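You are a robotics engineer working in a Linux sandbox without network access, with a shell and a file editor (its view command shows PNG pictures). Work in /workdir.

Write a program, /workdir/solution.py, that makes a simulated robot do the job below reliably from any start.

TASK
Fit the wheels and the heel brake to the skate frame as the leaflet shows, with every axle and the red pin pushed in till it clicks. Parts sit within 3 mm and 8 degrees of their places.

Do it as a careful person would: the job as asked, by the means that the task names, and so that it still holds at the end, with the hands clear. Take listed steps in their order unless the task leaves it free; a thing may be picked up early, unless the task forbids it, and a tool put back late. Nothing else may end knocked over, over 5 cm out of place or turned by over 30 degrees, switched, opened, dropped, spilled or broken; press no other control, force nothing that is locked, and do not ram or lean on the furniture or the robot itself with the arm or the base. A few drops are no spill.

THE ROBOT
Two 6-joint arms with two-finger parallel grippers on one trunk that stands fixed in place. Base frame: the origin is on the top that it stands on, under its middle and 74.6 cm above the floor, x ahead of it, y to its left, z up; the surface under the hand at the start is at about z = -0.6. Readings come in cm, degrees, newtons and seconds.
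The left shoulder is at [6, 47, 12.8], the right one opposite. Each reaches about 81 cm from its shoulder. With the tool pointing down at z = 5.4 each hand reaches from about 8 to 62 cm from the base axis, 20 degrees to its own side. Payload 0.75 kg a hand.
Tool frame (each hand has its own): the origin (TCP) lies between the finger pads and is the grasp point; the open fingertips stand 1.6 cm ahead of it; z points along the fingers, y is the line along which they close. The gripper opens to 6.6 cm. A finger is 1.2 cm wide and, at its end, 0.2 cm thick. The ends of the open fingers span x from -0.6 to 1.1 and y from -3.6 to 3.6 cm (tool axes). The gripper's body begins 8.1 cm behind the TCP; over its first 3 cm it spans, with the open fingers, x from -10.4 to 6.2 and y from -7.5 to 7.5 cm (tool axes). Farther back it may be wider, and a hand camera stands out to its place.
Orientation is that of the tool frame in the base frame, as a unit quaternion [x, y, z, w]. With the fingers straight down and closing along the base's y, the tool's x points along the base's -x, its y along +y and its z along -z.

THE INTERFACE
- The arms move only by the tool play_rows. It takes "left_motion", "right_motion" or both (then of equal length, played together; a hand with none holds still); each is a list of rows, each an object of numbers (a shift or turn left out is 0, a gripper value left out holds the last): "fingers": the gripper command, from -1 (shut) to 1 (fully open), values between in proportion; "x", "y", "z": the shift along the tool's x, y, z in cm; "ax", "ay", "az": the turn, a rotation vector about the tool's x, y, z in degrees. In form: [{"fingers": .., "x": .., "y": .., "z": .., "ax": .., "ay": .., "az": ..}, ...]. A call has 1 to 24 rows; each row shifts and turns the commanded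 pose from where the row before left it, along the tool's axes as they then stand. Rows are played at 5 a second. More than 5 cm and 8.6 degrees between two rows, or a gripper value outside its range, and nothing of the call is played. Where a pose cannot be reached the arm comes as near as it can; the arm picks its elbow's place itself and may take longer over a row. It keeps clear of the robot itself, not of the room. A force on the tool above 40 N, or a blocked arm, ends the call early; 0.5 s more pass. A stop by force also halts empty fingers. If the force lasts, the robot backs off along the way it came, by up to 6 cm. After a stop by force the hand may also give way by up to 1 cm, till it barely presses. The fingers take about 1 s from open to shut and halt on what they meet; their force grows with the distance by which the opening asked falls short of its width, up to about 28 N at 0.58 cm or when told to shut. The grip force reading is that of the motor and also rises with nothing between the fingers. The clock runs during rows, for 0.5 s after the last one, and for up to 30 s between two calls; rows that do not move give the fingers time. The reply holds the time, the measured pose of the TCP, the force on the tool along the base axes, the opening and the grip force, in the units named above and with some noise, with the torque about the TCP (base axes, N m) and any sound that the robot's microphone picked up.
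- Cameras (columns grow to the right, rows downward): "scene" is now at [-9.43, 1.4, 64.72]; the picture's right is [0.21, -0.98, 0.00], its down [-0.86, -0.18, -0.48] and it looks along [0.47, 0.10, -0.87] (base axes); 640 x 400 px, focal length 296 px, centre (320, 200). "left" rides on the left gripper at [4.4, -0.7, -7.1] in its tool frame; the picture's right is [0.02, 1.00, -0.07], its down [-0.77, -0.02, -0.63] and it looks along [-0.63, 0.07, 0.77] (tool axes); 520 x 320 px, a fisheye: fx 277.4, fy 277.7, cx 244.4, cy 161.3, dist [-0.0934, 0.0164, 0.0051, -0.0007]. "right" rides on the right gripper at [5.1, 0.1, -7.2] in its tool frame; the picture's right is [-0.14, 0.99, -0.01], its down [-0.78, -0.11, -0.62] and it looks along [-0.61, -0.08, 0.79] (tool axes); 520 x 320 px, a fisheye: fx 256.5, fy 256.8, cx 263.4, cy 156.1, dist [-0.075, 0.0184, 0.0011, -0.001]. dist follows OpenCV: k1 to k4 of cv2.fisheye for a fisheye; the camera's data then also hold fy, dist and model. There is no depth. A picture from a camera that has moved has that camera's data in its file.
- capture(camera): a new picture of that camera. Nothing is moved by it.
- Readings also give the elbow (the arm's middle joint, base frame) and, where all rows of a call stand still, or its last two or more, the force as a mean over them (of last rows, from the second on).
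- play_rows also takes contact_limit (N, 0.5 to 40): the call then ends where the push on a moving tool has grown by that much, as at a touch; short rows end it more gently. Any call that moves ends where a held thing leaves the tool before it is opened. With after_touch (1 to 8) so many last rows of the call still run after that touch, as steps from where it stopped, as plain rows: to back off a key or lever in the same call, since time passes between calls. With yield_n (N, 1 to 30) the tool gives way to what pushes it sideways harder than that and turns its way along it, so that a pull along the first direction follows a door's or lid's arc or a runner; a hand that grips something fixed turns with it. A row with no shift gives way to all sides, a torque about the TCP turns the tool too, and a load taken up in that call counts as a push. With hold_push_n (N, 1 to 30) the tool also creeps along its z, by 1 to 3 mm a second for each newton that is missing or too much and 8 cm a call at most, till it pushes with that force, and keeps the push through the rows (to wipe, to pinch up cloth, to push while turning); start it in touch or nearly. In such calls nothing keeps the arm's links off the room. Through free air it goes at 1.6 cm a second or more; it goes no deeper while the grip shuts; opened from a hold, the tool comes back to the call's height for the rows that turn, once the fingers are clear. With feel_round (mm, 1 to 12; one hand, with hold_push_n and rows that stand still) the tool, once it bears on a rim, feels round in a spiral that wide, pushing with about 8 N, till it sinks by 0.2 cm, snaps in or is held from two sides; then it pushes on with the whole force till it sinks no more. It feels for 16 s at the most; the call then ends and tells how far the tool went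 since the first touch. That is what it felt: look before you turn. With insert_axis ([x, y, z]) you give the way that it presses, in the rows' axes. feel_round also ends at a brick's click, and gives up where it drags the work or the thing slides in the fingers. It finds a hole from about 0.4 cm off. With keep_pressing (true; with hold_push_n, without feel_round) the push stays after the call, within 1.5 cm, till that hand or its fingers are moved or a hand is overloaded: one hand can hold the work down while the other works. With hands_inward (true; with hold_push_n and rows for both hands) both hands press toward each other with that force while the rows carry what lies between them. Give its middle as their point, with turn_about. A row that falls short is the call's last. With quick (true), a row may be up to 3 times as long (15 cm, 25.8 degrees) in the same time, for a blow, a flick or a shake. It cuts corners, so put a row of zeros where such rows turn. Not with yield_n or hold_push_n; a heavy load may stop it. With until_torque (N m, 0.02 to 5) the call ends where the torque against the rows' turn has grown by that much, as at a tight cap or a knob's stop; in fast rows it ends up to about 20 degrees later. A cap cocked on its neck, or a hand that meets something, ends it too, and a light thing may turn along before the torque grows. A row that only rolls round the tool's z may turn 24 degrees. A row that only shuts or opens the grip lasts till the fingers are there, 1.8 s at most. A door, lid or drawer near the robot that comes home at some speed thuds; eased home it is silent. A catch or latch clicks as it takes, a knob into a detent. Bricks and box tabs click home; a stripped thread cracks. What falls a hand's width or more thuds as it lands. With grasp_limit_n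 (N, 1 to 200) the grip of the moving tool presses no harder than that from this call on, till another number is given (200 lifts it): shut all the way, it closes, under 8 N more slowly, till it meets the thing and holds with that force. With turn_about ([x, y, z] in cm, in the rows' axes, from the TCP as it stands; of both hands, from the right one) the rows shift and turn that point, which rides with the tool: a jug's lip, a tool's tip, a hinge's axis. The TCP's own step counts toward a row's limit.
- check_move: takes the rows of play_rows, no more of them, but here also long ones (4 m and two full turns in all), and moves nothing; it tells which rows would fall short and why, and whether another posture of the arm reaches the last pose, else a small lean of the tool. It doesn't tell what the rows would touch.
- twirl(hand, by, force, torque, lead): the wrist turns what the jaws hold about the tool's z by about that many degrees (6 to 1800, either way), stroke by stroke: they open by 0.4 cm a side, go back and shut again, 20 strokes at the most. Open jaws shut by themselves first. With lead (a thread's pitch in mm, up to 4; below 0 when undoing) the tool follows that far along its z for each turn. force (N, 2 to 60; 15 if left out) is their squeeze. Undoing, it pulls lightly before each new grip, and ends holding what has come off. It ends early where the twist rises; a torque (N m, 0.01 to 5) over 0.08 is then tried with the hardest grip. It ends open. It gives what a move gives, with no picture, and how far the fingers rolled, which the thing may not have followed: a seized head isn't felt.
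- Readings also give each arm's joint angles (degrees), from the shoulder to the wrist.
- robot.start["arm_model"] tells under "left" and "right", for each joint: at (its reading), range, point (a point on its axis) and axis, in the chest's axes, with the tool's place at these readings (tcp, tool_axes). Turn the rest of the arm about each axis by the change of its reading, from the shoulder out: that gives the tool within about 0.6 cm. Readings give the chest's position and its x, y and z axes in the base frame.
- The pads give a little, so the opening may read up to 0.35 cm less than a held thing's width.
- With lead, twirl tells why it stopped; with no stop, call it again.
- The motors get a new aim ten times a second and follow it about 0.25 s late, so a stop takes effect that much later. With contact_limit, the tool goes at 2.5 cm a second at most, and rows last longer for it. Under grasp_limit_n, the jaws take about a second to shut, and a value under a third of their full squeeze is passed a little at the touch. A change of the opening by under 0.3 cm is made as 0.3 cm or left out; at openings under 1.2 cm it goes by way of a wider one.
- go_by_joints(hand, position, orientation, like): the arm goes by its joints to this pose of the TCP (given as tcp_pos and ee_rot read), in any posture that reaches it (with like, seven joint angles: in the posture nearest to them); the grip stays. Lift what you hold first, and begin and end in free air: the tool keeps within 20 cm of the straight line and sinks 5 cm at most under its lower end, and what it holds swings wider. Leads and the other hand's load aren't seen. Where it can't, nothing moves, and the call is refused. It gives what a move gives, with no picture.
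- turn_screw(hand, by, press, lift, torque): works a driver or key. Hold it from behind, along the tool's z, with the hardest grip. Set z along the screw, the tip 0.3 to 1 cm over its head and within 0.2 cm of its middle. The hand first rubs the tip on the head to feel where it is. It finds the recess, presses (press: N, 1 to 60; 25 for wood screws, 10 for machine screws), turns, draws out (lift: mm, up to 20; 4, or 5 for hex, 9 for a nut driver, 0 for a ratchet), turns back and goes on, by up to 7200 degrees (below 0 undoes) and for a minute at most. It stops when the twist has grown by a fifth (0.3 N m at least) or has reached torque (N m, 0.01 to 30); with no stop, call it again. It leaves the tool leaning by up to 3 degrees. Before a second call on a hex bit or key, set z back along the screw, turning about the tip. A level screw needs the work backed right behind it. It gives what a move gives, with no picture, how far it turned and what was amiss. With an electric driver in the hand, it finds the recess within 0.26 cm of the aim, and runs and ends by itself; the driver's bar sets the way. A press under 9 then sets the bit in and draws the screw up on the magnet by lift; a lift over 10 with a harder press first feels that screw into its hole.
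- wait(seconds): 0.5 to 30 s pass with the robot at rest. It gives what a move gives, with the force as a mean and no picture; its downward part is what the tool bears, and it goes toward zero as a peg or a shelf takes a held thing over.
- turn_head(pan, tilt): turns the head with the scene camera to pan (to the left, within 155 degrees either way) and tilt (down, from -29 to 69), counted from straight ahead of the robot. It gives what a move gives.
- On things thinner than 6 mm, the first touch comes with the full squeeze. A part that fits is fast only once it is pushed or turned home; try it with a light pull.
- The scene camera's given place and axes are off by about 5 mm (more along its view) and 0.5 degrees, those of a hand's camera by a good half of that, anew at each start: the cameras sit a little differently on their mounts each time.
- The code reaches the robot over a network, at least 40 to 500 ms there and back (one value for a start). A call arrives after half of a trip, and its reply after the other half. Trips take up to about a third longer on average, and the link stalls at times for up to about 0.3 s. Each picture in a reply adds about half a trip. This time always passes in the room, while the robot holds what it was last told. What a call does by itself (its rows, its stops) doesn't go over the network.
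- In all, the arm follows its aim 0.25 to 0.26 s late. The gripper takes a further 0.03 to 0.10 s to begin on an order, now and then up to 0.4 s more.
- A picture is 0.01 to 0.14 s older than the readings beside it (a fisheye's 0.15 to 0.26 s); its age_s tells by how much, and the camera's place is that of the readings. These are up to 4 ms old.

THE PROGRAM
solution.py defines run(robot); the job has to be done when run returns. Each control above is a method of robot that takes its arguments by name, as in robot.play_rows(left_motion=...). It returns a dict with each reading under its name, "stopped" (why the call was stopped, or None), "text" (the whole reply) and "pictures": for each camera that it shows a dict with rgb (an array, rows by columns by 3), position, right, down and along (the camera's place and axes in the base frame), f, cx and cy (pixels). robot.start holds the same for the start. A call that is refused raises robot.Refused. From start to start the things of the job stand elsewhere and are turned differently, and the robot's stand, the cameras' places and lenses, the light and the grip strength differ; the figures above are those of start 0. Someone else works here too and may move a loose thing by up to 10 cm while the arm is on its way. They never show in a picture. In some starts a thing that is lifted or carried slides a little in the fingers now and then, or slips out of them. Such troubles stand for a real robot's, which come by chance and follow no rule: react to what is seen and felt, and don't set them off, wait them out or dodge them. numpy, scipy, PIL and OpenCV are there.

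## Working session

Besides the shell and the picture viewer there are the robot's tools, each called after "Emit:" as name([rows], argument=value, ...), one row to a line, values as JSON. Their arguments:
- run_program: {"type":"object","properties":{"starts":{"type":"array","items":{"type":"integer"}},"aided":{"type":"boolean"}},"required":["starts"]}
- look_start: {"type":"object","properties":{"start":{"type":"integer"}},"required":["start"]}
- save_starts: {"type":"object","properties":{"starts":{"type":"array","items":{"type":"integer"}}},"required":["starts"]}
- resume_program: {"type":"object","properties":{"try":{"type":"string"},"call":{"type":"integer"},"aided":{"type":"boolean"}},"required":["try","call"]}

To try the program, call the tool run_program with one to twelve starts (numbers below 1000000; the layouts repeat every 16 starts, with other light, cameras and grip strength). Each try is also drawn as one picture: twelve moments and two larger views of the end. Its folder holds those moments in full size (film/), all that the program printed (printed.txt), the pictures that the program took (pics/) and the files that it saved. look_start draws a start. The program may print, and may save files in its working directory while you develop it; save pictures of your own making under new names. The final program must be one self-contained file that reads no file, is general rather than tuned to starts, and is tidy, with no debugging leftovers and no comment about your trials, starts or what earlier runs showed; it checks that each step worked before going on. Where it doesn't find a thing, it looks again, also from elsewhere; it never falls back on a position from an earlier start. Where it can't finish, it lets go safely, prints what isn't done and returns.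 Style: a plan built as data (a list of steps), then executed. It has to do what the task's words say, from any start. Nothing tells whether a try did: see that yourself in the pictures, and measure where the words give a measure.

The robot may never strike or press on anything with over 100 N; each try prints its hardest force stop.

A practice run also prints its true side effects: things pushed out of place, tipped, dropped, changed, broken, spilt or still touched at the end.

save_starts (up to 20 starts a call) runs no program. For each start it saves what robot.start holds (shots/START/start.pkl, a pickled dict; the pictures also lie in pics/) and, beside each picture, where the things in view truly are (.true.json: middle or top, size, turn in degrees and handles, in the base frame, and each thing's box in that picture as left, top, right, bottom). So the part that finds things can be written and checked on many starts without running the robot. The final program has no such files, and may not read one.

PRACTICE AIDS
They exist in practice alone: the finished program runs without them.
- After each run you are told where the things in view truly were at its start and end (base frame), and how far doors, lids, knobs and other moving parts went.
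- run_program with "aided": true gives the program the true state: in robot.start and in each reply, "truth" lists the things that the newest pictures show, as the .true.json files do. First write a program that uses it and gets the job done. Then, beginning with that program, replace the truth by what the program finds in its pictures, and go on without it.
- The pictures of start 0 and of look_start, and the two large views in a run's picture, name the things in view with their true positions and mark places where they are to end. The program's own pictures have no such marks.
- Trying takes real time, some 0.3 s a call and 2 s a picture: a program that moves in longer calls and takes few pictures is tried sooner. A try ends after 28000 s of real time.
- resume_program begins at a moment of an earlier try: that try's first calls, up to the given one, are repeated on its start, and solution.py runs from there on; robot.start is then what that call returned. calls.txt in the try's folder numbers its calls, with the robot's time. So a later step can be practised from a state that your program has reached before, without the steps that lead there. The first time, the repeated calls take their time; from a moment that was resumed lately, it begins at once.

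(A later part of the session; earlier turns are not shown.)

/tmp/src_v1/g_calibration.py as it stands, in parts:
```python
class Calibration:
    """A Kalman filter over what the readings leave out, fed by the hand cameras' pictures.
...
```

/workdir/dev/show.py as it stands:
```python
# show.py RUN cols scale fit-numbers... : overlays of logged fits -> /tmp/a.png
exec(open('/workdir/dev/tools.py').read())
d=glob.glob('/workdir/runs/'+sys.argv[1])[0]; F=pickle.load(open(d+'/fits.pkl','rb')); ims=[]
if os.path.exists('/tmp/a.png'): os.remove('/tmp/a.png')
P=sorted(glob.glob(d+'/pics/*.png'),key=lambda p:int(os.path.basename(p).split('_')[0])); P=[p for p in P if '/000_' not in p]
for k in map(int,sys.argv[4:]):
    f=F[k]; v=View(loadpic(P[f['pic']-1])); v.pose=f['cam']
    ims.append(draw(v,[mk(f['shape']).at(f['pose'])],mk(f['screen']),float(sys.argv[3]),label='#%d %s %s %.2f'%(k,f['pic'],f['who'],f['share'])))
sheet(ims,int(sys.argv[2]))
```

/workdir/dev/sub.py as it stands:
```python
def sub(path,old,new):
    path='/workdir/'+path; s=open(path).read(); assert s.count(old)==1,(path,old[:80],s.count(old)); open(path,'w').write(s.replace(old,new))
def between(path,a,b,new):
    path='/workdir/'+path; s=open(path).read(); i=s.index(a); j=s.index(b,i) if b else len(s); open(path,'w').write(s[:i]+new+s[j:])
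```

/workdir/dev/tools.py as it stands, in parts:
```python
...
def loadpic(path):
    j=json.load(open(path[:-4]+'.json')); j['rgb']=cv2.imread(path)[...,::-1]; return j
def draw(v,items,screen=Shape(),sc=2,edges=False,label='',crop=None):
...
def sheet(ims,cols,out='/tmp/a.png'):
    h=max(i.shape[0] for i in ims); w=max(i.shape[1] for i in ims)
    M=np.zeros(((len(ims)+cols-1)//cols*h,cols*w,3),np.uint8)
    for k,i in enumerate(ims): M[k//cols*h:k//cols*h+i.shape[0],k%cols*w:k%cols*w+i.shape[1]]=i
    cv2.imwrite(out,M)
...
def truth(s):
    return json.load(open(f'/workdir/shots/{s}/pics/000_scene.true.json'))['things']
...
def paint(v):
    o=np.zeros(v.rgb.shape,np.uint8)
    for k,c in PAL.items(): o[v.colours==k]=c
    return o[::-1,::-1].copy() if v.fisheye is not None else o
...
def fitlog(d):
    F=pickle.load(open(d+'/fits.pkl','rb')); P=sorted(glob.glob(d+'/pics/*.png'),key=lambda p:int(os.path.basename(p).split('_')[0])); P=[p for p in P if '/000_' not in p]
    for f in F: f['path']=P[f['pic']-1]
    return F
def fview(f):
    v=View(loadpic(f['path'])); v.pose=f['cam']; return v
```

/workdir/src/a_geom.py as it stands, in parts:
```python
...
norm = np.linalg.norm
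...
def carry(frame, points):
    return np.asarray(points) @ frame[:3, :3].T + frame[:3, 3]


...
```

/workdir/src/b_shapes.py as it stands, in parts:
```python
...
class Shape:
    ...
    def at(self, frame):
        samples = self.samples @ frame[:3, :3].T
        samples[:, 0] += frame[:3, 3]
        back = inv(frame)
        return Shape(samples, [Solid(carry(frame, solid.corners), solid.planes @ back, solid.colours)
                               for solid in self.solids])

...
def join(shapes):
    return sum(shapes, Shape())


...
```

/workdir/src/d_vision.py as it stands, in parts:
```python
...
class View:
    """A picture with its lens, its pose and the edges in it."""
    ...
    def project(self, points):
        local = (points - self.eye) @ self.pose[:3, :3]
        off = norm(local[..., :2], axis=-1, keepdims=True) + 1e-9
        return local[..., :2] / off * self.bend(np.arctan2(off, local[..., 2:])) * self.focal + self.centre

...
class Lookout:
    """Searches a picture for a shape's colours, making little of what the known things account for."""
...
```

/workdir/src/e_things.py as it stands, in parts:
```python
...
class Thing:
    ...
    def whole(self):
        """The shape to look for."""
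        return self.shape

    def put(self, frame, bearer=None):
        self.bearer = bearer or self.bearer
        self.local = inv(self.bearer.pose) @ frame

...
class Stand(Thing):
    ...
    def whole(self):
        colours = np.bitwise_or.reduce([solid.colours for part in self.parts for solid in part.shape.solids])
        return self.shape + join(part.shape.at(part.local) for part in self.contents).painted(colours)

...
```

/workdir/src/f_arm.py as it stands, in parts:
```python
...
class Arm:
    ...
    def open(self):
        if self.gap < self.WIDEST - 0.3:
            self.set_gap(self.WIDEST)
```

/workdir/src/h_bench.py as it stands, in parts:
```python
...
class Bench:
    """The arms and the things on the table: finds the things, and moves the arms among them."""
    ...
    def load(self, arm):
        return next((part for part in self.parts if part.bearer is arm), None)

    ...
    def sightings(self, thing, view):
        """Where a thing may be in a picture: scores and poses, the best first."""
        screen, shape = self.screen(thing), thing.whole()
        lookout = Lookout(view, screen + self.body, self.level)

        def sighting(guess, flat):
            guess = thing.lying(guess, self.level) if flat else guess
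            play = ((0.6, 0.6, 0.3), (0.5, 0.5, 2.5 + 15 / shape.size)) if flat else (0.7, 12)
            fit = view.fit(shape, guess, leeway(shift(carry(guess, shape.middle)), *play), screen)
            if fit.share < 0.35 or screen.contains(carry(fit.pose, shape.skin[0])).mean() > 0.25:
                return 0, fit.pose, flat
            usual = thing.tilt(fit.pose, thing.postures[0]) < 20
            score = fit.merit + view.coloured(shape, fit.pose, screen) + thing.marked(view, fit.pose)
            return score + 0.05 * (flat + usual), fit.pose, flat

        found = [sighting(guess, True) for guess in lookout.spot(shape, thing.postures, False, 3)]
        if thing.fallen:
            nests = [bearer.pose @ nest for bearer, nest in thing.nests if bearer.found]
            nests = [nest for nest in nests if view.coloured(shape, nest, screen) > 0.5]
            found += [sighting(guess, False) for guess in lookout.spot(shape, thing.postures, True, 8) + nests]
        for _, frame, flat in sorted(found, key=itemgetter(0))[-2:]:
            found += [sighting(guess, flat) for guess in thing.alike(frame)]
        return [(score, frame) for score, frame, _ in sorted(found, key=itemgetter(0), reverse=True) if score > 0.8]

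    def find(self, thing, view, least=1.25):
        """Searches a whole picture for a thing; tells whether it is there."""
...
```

Emit:
run_program(starts=[0,4], aided=true)

```text
start 0: the program ran to its end; ended at 328 s after 146 calls; force stops 0; side effects: none; picture: runs/018_start0/film.png
truly, at the start (base frame, cm): white wheel middle [38.5, 29.1, 3.6], turned 81.0 degrees; orange wheel middle [31.8, 30.2, 3.8], turned 81.0 degrees; orange wheel middle [40.0, 38.3, 3.8], turned -100.0 degrees; white wheel middle [33.3, 39.4, 3.6], turned 81.0 degrees; brake holder middle [31.6, -16.8, 1.2], turned -91.0 degrees; brake pad middle [42.0, -26.9, 1.3], turned -109.0 degrees; gold axle middle [22.4, -7.1, 1.4], turned -90.0 degrees; gold axle middle [22.4, -11.1, 1.4], turned -90.0 degrees; gold axle middle [22.4, -15.1, 1.4], turned -90.0 degrees; black axle middle [22.8, -19.1, 1.4], turned -90.0 degrees; red pin middle [22.8, -23.1, 1.3], turned -90.0 degrees; axle rest middle [22.2, -15.1, 0.4], turned -90.0 degrees; wheel rack middle [35.9, 34.3, 0.7], turned -99.0 degrees; skate leaflet middle [61.5, 5.3, 12.7], turned -75.0 degrees
truly, at the end (base frame, cm): white wheel middle [52.5, 13.1, 1.5], turned 119.0 degrees; orange wheel middle [31.7, 30.2, 3.8], turned 80.0 degrees; orange wheel middle [40.0, 38.3, 3.8], turned -101.0 degrees; white wheel middle [33.3, 39.4, 3.6], turned 80.0 degrees; brake holder middle [31.6, -16.8, 1.2], turned -91.0 degrees; brake pad middle [42.0, -26.9, 1.3], turned -109.0 degrees; gold axle middle [22.4, -7.1, 1.4], turned -90.0 degrees; gold axle middle [22.4, -11.1, 1.4], turned -90.0 degrees; gold axle middle [22.4, -15.1, 1.4], turned -90.0 degrees; black axle middle [22.8, -19.1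, 1.4], turned -90.0 degrees; red pin middle [22.8, -23.1, 1.3], turned -90.0 degrees; wheel rack middle [35.8, 34.3, 0.7], turned -100.0 degrees; axle rest middle [22.2, -15.1, 0.4], turned -90.0 degrees
white wheel into place 4: forced drop; trying again
white wheel into place 4: the fingers missed the white wheel; trying again
white wheel into place 4: the fingers missed the white wheel; trying again
white wheel into place 4: the fingers missed the white wheel; trying again
white wheel into place 4: the fingers missed the white wheel; trying again
white wheel into place 4: the fingers missed the white wheel; trying again
Stopped: the white wheel is not where it was. Not done: white wheel into place 4; orange wheel into place 3

start 4: the program ran to its end; ended at 367 s after 140 calls; force stops 0; side effects: none; picture: runs/018_start4/film.png
truly, at the start (base frame, cm): white wheel middle [28.0, 27.2, 4.1], turned 103.0 degrees; orange wheel middle [21.4, 25.6, 4.3], turned 103.0 degrees; orange wheel middle [26.0, 36.1, 4.3], turned 103.0 degrees; white wheel middle [19.3, 34.9, 4.1], turned -77.0 degrees; brake holder middle [35.5, -24.4, 1.8], turned -114.0 degrees; brake pad middle [51.7, -30.7, 1.8], turned -94.0 degrees; gold axle middle [23.6, -24.6, 1.9], turned -73.0 degrees; gold axle middle [24.7, -28.5, 1.9], turned -73.0 degrees; gold axle middle [25.9, -32.3, 1.9], turned -73.0 degrees; black axle middle [27.4, -36.0, 1.9], turned -73.0 degrees; red pin middle [28.5, -39.9, 1.8], turned -73.0 degrees; skate leaflet middle [58.2, -0.1, 13.2], turned -92.0 degrees; axle rest middle [25.6, -32.4, 1.0], turned -73.0 degrees; wheel rack middle [23.7, 31.0, 1.2], turned -77.0 degrees
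truly, at the end (base frame, cm): 
white wheel into place 4: forced drop; trying again
white wheel into place 4: the right arm stopped: stopped in row 5 (right hand): the held thing left the tool; the commanded pose is now the measured one; trying again
white wheel into place 4: the white wheel is not where it was; trying again
white wheel into place 4: the right arm stopped: stopped in row 15 (right hand): the held thing left the tool; the commanded pose is now the measured one; trying again
white wheel into place 4: the white wheel is not where it was; trying again
white wheel into place 4: the white wheel has moved; trying again
Stopped: the right arm stopped: stopped in row 6 (right hand): the held thing left the tool; the commanded pose is now the measured one. Not done: white wheel into place 4; orange wheel into place 3
```

```bash
cd /workdir; grep -v "fit#\|settle" runs/018_start0/trace.txt | cut -c1-175 | sed -n '1,8p;18,62p'; echo;  grep -v "fit#\|settle\|locate" runs/018_start4/trace.txt | cut -c1-175 | sed -n '30,100p'
```

```text
   1  travel: left q [ 13 -18 103  -1  96   1] at [25.9 51.1 24.8]
   2  travel: right q [  1 -18 103   1  96  -1] at [ 26.2 -46.4  24.9]
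   4  sightings: #0 skate frame 1.57 1.46 1.35 1.35 at 28.03 9.22 -0.53 up 0.00 -0.00 1.00 
   4  sightings: #1 leaflet  []
   4  sightings: #2 wheel rack 1.56 1.52 1.50 at 36.30 33.90 -0.57 up -0.00 -0.00 1.00 est-true 0.32 -0.46 -0.02 yaw -0.6 tilt 0/90
   4  sightings: #3 axle rest 1.51 1.49 1.43 1.05 at 22.64 -15.50 -0.61 up 0.00 0.00 1.00 est-true 0.37 -0.47 -0.00 yaw 0.7 tilt 0/90
   4  sightings: #4 brake holder 1.67 1.67 1.59 1.40 at 32.02 -19.86 3.17 up 0.00 0.00 -1.00 est-true 0.48 -0.47 0.13 yaw -1.7 tilt 90/90
   4  sightings: #5 brake pad 1.34 at 7.51 58.92 3.23 up -0.00 -0.00 -1.00 est-true -19.93 90.31 0.23 yaw 41.4 tilt 90/90
  20   travel: left q [-61  10  94   0  76 -70] at [22.5 16.8 16.1]
  22   travel: left q [-59  20  85   0  75  21] at [25.8 13.2 13.8]
  24   travel: left q [-65  29  72   0  79 -64] at [25.   7.1 13.9]
  25  calibrate: left -0.13 -0.18 0.36 1.17 0.90 1.49 -0.12 0.24 0.07 0.20 0.15 -0.12 frame 27.35 9.64 -0.45
  25  carry_out ======== white wheel into place 4 t=69 cpu=12
  25   seek []
  26    travel: left q [-26  -6 105  -1  81  -3] at [29.6 35.  18.5]
  27    sightings: #26 wheel rack 1.80 1.68 1.67 1.20 at 35.56 34.54 -0.54 up 0.01 0.01 1.00 est-true -0.31 0.27 0.01 yaw -0.6 tilt 0/90
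  28    travel: left q [-26  -7 106   0  81  -3] at [29.5 35.5 18.5]
  29    sightings: #27 wheel rack 1.82 1.82 1.76 at 35.58 34.53 -0.57 up -0.01 -0.01 1.00 est-true -0.29 0.27 -0.02 yaw -0.5 tilt 0/90
  29   handiest: left [38.1 29.4  3.6] tilt pick 1 place 10 width 2.4 to [29.2 -1.9  6.1] up [ 0. -0.  1.]
  29   grasp []
  31    travel: left q [-27  14  93   0  72  72] at [38.3 30.5 13.5]
  32    locate: white wheel 38.13 29.38 3.59 est-true -0.32 0.34 -0.00 yaw -0.2 tilt 90/91
  34    locate: white wheel 38.12 29.35 3.64 est-true -0.34 0.31 0.04 yaw -0.1 tilt 90/91
  38    locate: white wheel 38.07 29.38 3.63 est-true -0.38 0.34 0.04 yaw -0.2 tilt 90/91
  39    set_gap: 0.00 -> 2.36 (28 N)
  40    slide: miss -0.18 0.14 -0.44 force 0 read [0.15, -0.33, -5.04]
  41    check: at 13.53 29.63 1.07 10.56 -1.09 -17.89 | hand 0.04 -0.01 -0.05 -0.10 -0.16 0.43 gap 2.36 est-true -0.36 0.27 0.13 yaw 0.3 tilt 91/90
  41    FORCED DROP row 10 of 20
  42      !! heard: thud
  43    set_gap: 0.00 -> 0.00 (22 N)
  43    TROUBLE forced drop
  43   back_off []
  45    slide: miss 0.28 0.18 -0.01 force 0 read [-3.39, 5.13, -3.86]
  45   seek []
  46    travel: left q [-61  40  55   1  85  -1] at [30.1  4.  13.8]
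  48    sightings: #36 white wheel 1.80 1.80 1.77 1.76 at 45.12 12.24 1.24 up 1.00 0.00 -0.03 est-true -0.26 0.09 0.35 yaw -2.0 tilt 180/2
  49    travel: left q [-44  40  57   0  83 -17] at [41.8 13.  12.6]
  50    sightings: #37 white wheel 1.69 1.68 1.67 1.67 at 45.06 12.41 1.14 up 1.00 -0.03 0.02 est-true -0.30 0.26 0.24 yaw -20.6 tilt 180/2
  50   handiest: left [45.1 12.4  1.1] tilt pick 32 place 60 width 6.3 to [29.2 -1.9  6.1] up [ 0. -0.  1.]
  50   grasp []
  52    travel: left q [-59  31  89  38  51 -86] at [37.8 12.   6.6]
  53    locate: white wheel 45.08 12.26 1.07 est-true -0.30 0.11 0.17 yaw -20.2 tilt 180/2
  57    locate: white wheel 45.09 12.29 1.05 est-true -0.30 0.13 0.15 yaw -20.7 tilt 180/2
  59    locate: white wheel 45.12 12.30 1.03 est-true -0.26 0.14 0.13 yaw -19.1 tilt 180/1
  61    set_gap: 0.00 -> 0.00 (22 N)
  61    TROUBLE the fingers missed the white wheel
  61   back_off []
  63    slide: miss 0.07 0.09 -0.35 force 0 read [4.73, -6.06, -2.78]
  63   seek []
  64    travel: left q [-43  39  56   0  85  -1] at [42.1 13.8 13.7]
  66    sightings: #41 white wheel 1.77 1.77 1.63 1.63 at 47.25 12.80 1.31 up 0.99 0.13 0.02 est-true -0.20 0.34 0.41 yaw -18.3 tilt 178/8
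  67    travel: left q [-42  32  72   0  66 -17] at [42.3 14.6 11.6]
  68    sightings: #42 white wheel 1.70 1.70 1.62 1.61 at 47.23 12.77 1.14 up 0.99 -0.06 0.10 est-true -0.22 0.31 0.24 yaw -11.9 tilt 178/6

  36    set_gap: 0.00 -> 2.36 (33 N)
  37    slide: miss -0.13 0.18 -0.28 force 0 read [-0.24, -1.06, -4.92]
  38    check: at 1.82 36.16 1.26 20.88 1.64 3.03 | hand -0.00 -0.00 -0.08 0.44 0.00 -0.54 gap 2.36 est-true -0.46 0.22 0.10 yaw 0.6 tilt 92/91
  38    FORCED DROP row 16 of 22
  40    set_gap: 0.00 -> 0.00 (25 N)
  40    TROUBLE forced drop
  40   back_off []
  42    slide: miss -0.22 0.05 -1.26 force 0 read [0.44, -3.33, -2.69]
  42   seek []
  43    travel: left q [-64  48  43   1  79  16] at [30.7 -3.3 12.4]
  45    sightings: #34 white wheel 1.60 1.58 1.56 1.53 at 30.29 0.42 7.87 up -0.06 -0.01 1.00 est-true -11.54 13.62 6.51 yaw 79.0 tilt 180/93
  46    travel: left q [-63  39  47   0  95   0] at [28.5  3.6 18.7]
  47    sightings: #35 white wheel 1.91 1.91 1.89 1.88 at 44.00 -10.68 1.53 up 1.00 0.01 0.02 est-true -0.06 0.23 0.13 yaw 0.3 tilt 180/1
  47   handiest: right [ 44.  -10.7   1.5] tilt pick 44 place 45 width 6.3 to [32.2 -8.4  6.6] up [ 0. -0.  1.]
  47   grasp []
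  49    travel: left q [ 14 -19 103  -2  96   2] at [25.5 51.4 25. ]
  50    travel: right q [  23   28  101   61   43 -104] at [ 42.7 -18.9   6.1]
  59    set_gap: 0.00 -> 6.26 (32 N)
  60       !! stopped in row 5 (right hand): the held thing left the tool; the commanded pose is now the measured one
  60     TROUBLE the right arm stopped: stopped in row 5 (right hand): the held thing left the tool; the commanded pose is now the measured one
  60   back_off []
  62    slide: miss -0.19 0.10 -0.12 force 0 read [6.16, 3.79, -3.24]
  62   seek []
  63    travel: right q [ 42  39  56   0  86 -48] at [ 42.5 -14.4  14.1]
  65    sightings: #39 white wheel 1.74 1.72 1.70 1.70 at 44.24 -8.00 1.58 up 1.00 -0.01 -0.02 est-true -0.04 0.11 0.18 yaw -8.9 tilt 180/1
  66    travel: right q [48 46 47  0 87 33] at [40.6 -8.1 12.6]
  67    sightings: #40 white wheel 1.82 1.79 1.74 1.68 at 29.67 6.10 5.85 up -0.08 -0.03 1.00 est-true -11.83 16.59 4.50 yaw -87.6 tilt 180/95
  67   handiest: right [29.7  6.1  5.9] tilt pick 29 place 0 width 2.4 to [32.2 -8.4  6.6] up [ 0. -0.  1.]
  67   grasp []
  69    travel: right q [ 53  39  61  27  68 -58] at [31.8  0.6 13.6]
  70     TROUBLE the white wheel is not where it was
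  70   back_off []
  72    slide: miss -0.00 0.12 -0.11 force 0 read [0.02, 0.23, -3.92]
  72   seek []
  73    travel: right q [  1 -19 103   1  95  -1] at [ 26.1 -46.1  25.2]
  74    travel: left q [-60  39  55   1  95   0] at [28.9  7.2 14.9]
  75    sightings: #42 white wheel 1.85 1.85 1.83 1.83 at 44.22 -7.91 1.50 up 1.00 0.00 0.00 est-true -0.04 0.20 0.10 yaw 0.2 tilt 180/0
  76    travel: left q [-53  52  41  -1  67  47] at [42.5 -1.7 11.3]
  77    sightings: #43 white wheel 1.72 1.71 1.32 1.24 at 44.42 -7.59 1.76 up 1.00 0.00 0.01 est-true 0.21 0.48 0.36 yaw -2.2 tilt 180/0
  77   handiest: right [44.4 -7.6  1.8] tilt pick 30 place 60 width 6.3 to [32.2 -8.4  6.6] up [ 0. -0.  1.]
  77   grasp []
  80    travel: left q [ 14 -18 103  -2  95   2] at [25.9 51.4 24.5]
  81    travel: right q [ 35  28  90  28  41 -57] at [ 42.1 -14.    7.9]
  92    set_gap: 0.00 -> 6.17 (33 N)
  93    slide: miss -0.23 -0.20 -0.83 force 0 read [-0.45, -0.89, -5.77]
  94    check: at 11.84 -1.71 -2.08 90.65 55.79 -87.04 | hand -0.21 -0.00 0.21 0.56 -2.74 0.09 gap 6.17 est-true -0.10 0.19 0.11 yaw -33.6 tilt 179/178
  95      !! heard: thud | stopped in row 15 (right hand): the held thing left the tool; the commanded pose is now the measured one
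  95    TROUBLE the right arm stopped: stopped in row 15 (right hand): the held thing left the tool; the commanded pose is now the measured one
  95   back_off []
  97    slide: miss -0.03 0.05 -0.47 force 0 read [-0.39, -0.3, -4.28]
  97   seek []
  98    travel: right q [ 46  34  64   0  82 -47] at [ 38.3 -13.1  14.1]
 100    sightings: #49 white wheel 1.76 1.76 1.75 1.75 at 44.26 -6.28 1.62 up 1.00 -0.05 0.02 est-true -0.01 0.13 0.22 yaw -65.6 tilt 180/3
 101    travel: right q [50 50 39  0 91 33] at [40.8 -6.4 12.7]
 102    sightings: #50 white wheel 1.92 1.91 1.87 1.68 at 29.53 6.61 6.32 up -0.08 -0.01 1.00 est-true -12.17 15.45 4.97 yaw -78.3 tilt 180/95
 102   handiest: right [29.5  6.6  6.3] tilt pick 30 place 0 width 2.4 to [32.2 -8.4  6.6] up [ 0. -0.  1.]
 102   grasp []
 104    travel: right q [ 52  40  59  28  68 -61] at [32.   1.1 14.1]
 105     TROUBLE the white wheel is not where it was
 105   back_off []
 107    slide: miss -0.13 -0.07 -0.34 force 0 read [-0.65, 0.15, -4.25]
 107   seek []
 108    travel: right q [  1 -19 103   1  95  -1] at [ 26.  -46.3  25. ]
 109    travel: left q [-61  37  57   1  94   0] at [28.5  7.8 15. ]
 110    sightings: #52 white wheel 1.86 1.86 1.85 1.85 at 44.25 -6.21 1.49 up 1.00 0.00 0.00 est-true -0.01 0.20 0.09 yaw 11.4 tilt 180/0
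 111    travel: left q [-52  50  44  -1  66  64] at [43.1 -0.4 11.2]
 112    sightings: #53 white wheel 1.74 1.74 1.71 1.71 at 44.45 -5.87 1.76 up 1.00 -0.00 0.03 est-true 0.24 0.49 0.36 yaw -0.3 tilt 180/2
 112   handiest: right [44.4 -5.9  1.8] tilt pick 29 place 60 width 6.3 to [32.2 -8.4  6.6] up [ 0. -0.  1.]
 112   grasp []
 115    travel: left q [ 14 -18 103  -2  95   2] at [26.  51.4 24.5]
 116    travel: right q [ 36  31  85  27  45 -58] at [ 42.5 -12.3   8. ]
```

```bash
cd /workdir; sed -n '9,30p' runs/018_start0/trace.txt | grep sight | cut -c1-150; python dev/show.py 018_start4 2 1.5 34 40 50 43; cp /tmp/a.png /tmp/b.png; python dev/show.py 018_start0 2 1.4 1 5 37 40
```

```text
   6  sightings: #7 leaflet  []
   8  sightings: #9 leaflet 2.04 2.02 1.31 1.30 at 52.43 2.50 -0.43 up -0.01 0.00 1.00 
```

View /tmp/b.png

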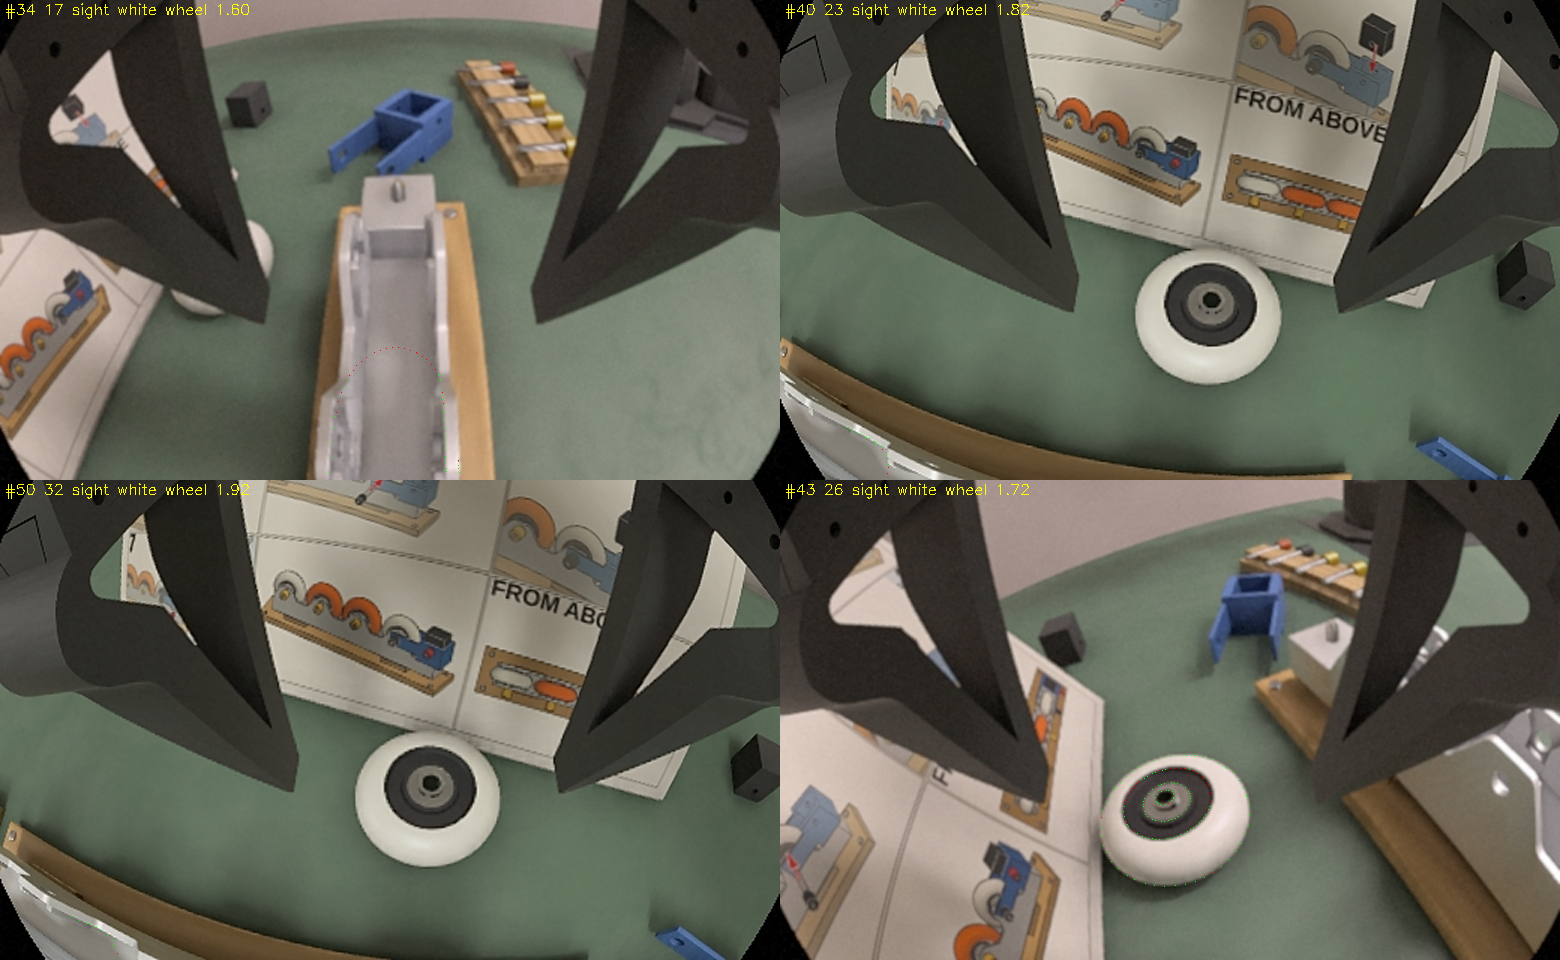

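View /tmp/a.png

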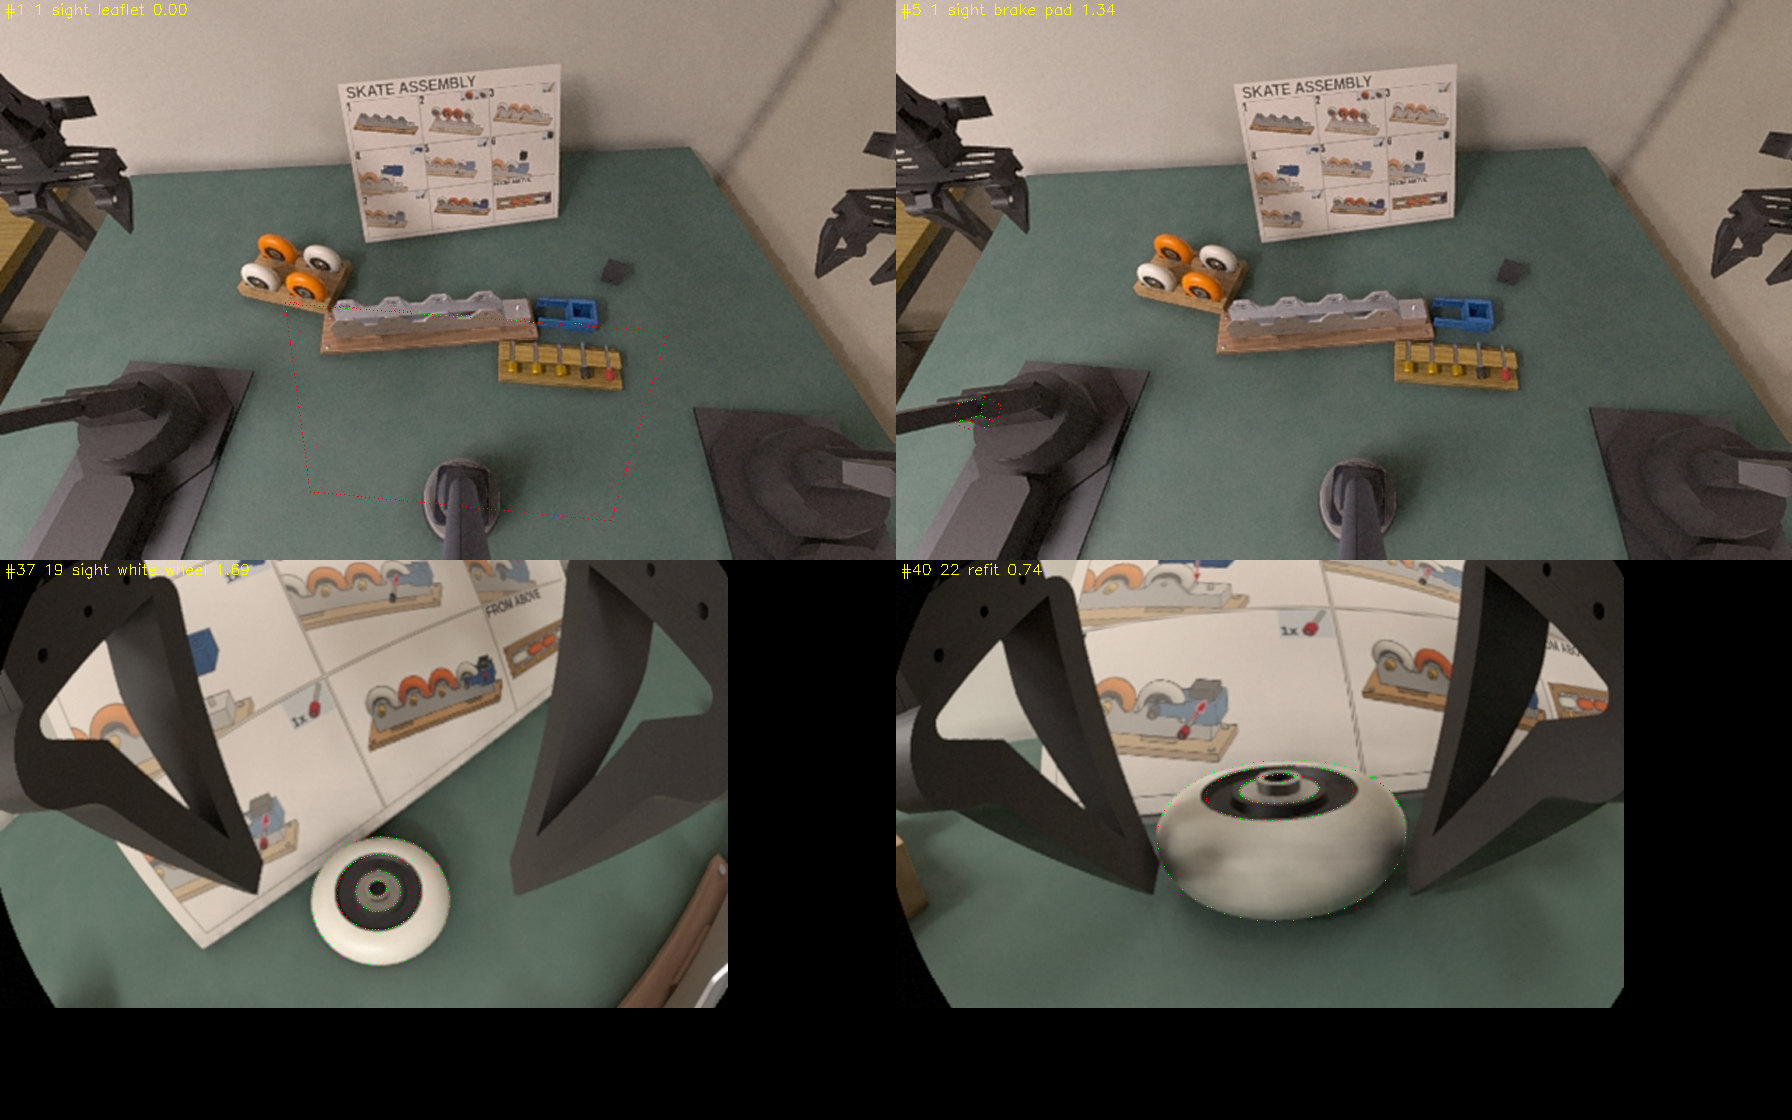

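```bash
cd /workdir; python - <<'E'
exec(open('/workdir/dev/tools.py').read())
ims=[]
for d,ks in (('018_start0',(40,39,37)),('018_start4',(46,44,50))):
    F=fitlog('/workdir/runs/'+d)
    for k in ks:
        f=F[k]; v=fview(f); c=v.project(carry(f['pose'] if k!=50 else F[49]['pose'],(0,0,0)))
        v.rgb=255*(v.rgb/255)**.7
        ims.append(draw(v,[],sc=3,crop=(c,190,150),label=str(k)))
sheet(ims,3)
E
```

```text
(no output)
```

View /tmp/a.png

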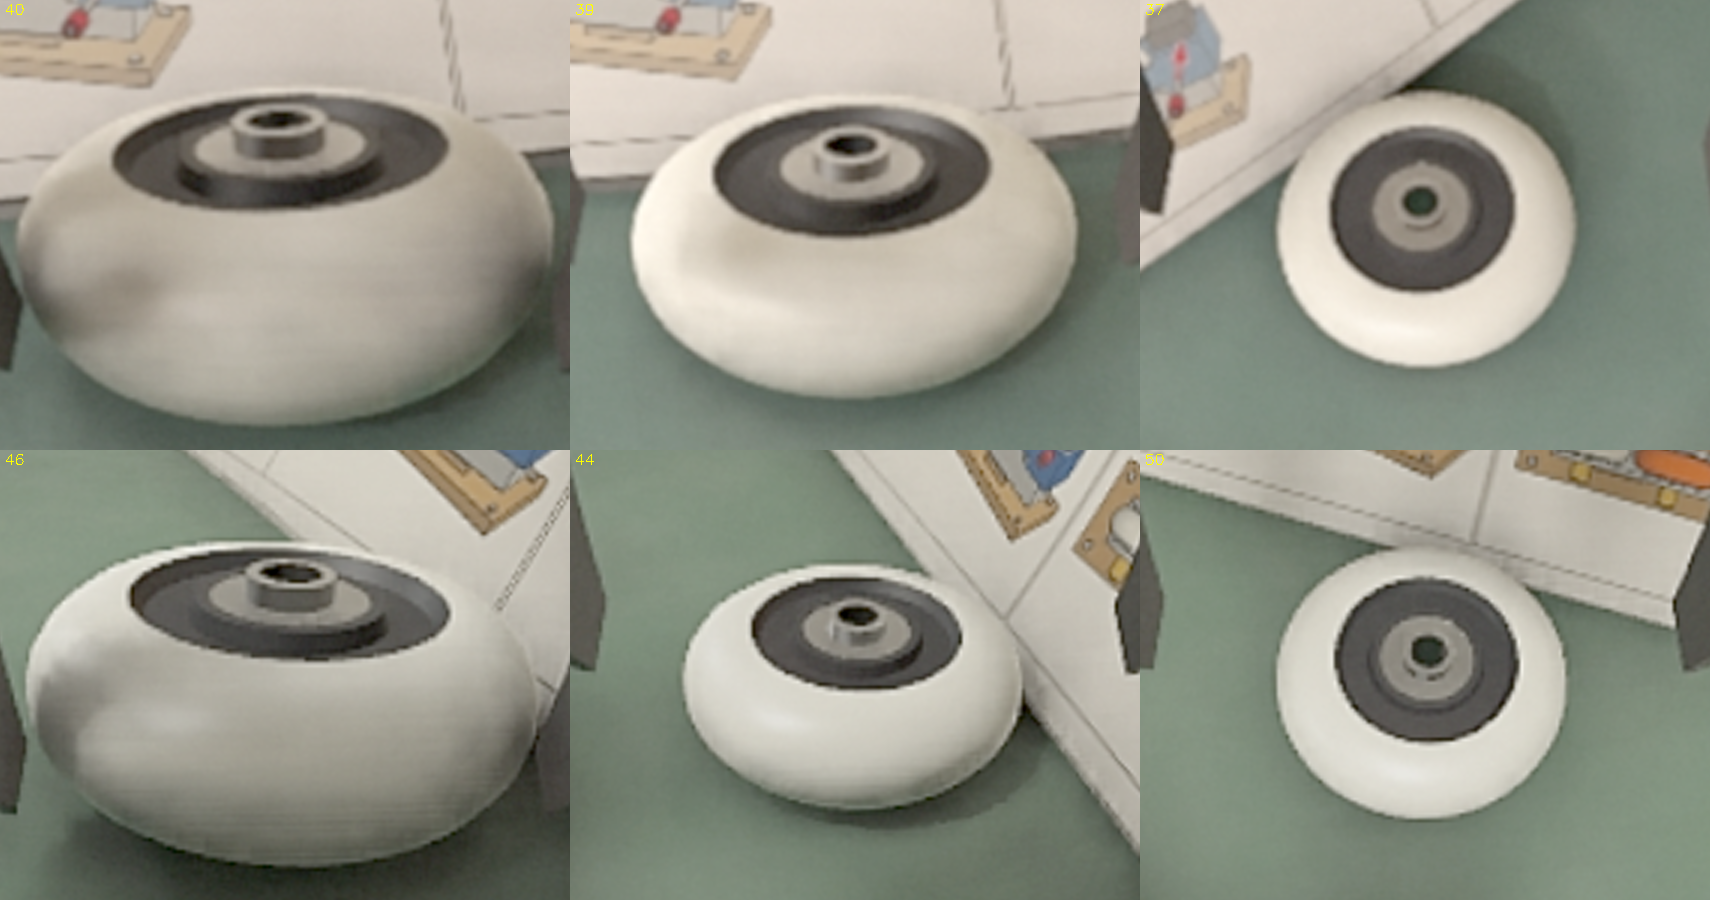

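```bash
cd /workdir; cat >> dev/tools.py <<'E'
class R: pass
def blank(s=0):
    r=R(); r.start=pickle.load(open(f'/workdir/shots/{s%32}/start.pkl','rb')); b=Bench(r)
    for a in b.arms: a.read=a.home*1.
    return b
def world(f):
    """the bench as it was at a logged sighting"""
    b=blank(); W=f['world']
    if W[0][0] is not None:
        b.calibration=Calibration(b.arms,W[0][0])
        for t,(p,k) in zip(b.things,W):
            if p is not None: t.put(p,b.things[k] if k>=0 else b.calibration)
            elif k<0: t.bearer=None
    for a,(q,g,m) in zip(b.arms,f['arms']): a.read,a.gap,a.mount=q,g,m
    t=b.things[f['index']]; t.fallen=f['fallen']; return b,t
E
cat > dev/scenes.py <<'E'
# the first scene picture of each run through Bench.find
exec(open('/workdir/dev/tools.py').read())
ims=[]; seen=set()
for d in sorted(glob.glob('/workdir/runs/*'))[::-1]:
    s=int(d.split('start')[-1].split('_')[0]); P=[p for p in sorted(glob.glob(d+'/pics/*scene.png')) if '/000_' not in p]
    if not P or s in seen or (sys.argv[1:] and str(s) not in sys.argv[1:]): continue
    seen.add(s); v=View(loadpic(P[0])); b=blank(s); out=[]; t0=time.time(); T=max((truth(s%16),truth(s%16+16)),key=len)
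    for t in b.things[:6]:
        S=b.sightings(t,v); b.sightings=lambda *a:S; ok=b.find(t,v); del b.sightings
        c=[x['centre'] for x in T if x['name'].endswith(t.name)]; e=norm((t.middle-c[0])[:2]) if ok and c else 0
        out.append('%s%.2f(%d)%s'%(t.name.split()[-1][:2],S[0][0] if S else 0,len(S),'' if ok and e<3 else ' BAD'))
    print(s,'%.1fs'%(time.time()-t0),*out)
    if 'BAD' in ' '.join(out) or sys.argv[1:]: ims+=[draw(v,[t.whole().at(t.pose) for t in b.things[:6] if t.found],sc=1,label=str(s)),paint(v)]
if ims: sheet(ims[:8],2)
E
python - <<'E'
exec(open('/workdir/dev/sub.py').read())
sub('src/h_bench.py','Lookout(view, screen + self.body, self.level)','Lookout(view, screen, self.level)')
E
python dev/scenes.py
```

```text
4 5.8s fr1.55(6) le2.02(3) ra1.68(3) re1.53(7) ho1.74(7) pa1.34(26)
0 5.6s fr1.55(7) le2.03(4) ra1.56(3) re1.51(7) ho1.67(6) pa1.54(26)
8 5.8s fr1.45(7) le2.04(4) ra1.62(3) re1.63(6) ho1.71(7) pa1.52(26)
2 5.5s fr1.49(6) le2.04(4) ra1.53(3) re1.67(7) ho1.73(6) pa1.65(27)
1 5.7s fr1.47(7) le2.04(4) BAD ra1.62(3) re1.67(6) ho1.66(7) pa1.23(14) BAD
7 6.0s fr1.48(7) le2.02(4) BAD ra1.65(6) re1.67(5) ho1.66(7) pa1.58(26)
6 5.9s fr1.53(7) le2.03(5) ra1.70(3) re1.67(7) ho1.66(7) pa1.84(27)
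9 5.6s fr1.50(6) le2.03(4) ra1.70(3) re1.61(7) ho1.68(6) pa1.59(21)
3 4.9s fr1.46(7) le1.99(4) ra1.74(3) re1.63(7) ho1.72(7) pa1.58(26)
10 5.1s fr1.49(7) le2.01(2) ra1.67(3) re1.54(7) ho1.70(7) pa1.55(26)
```

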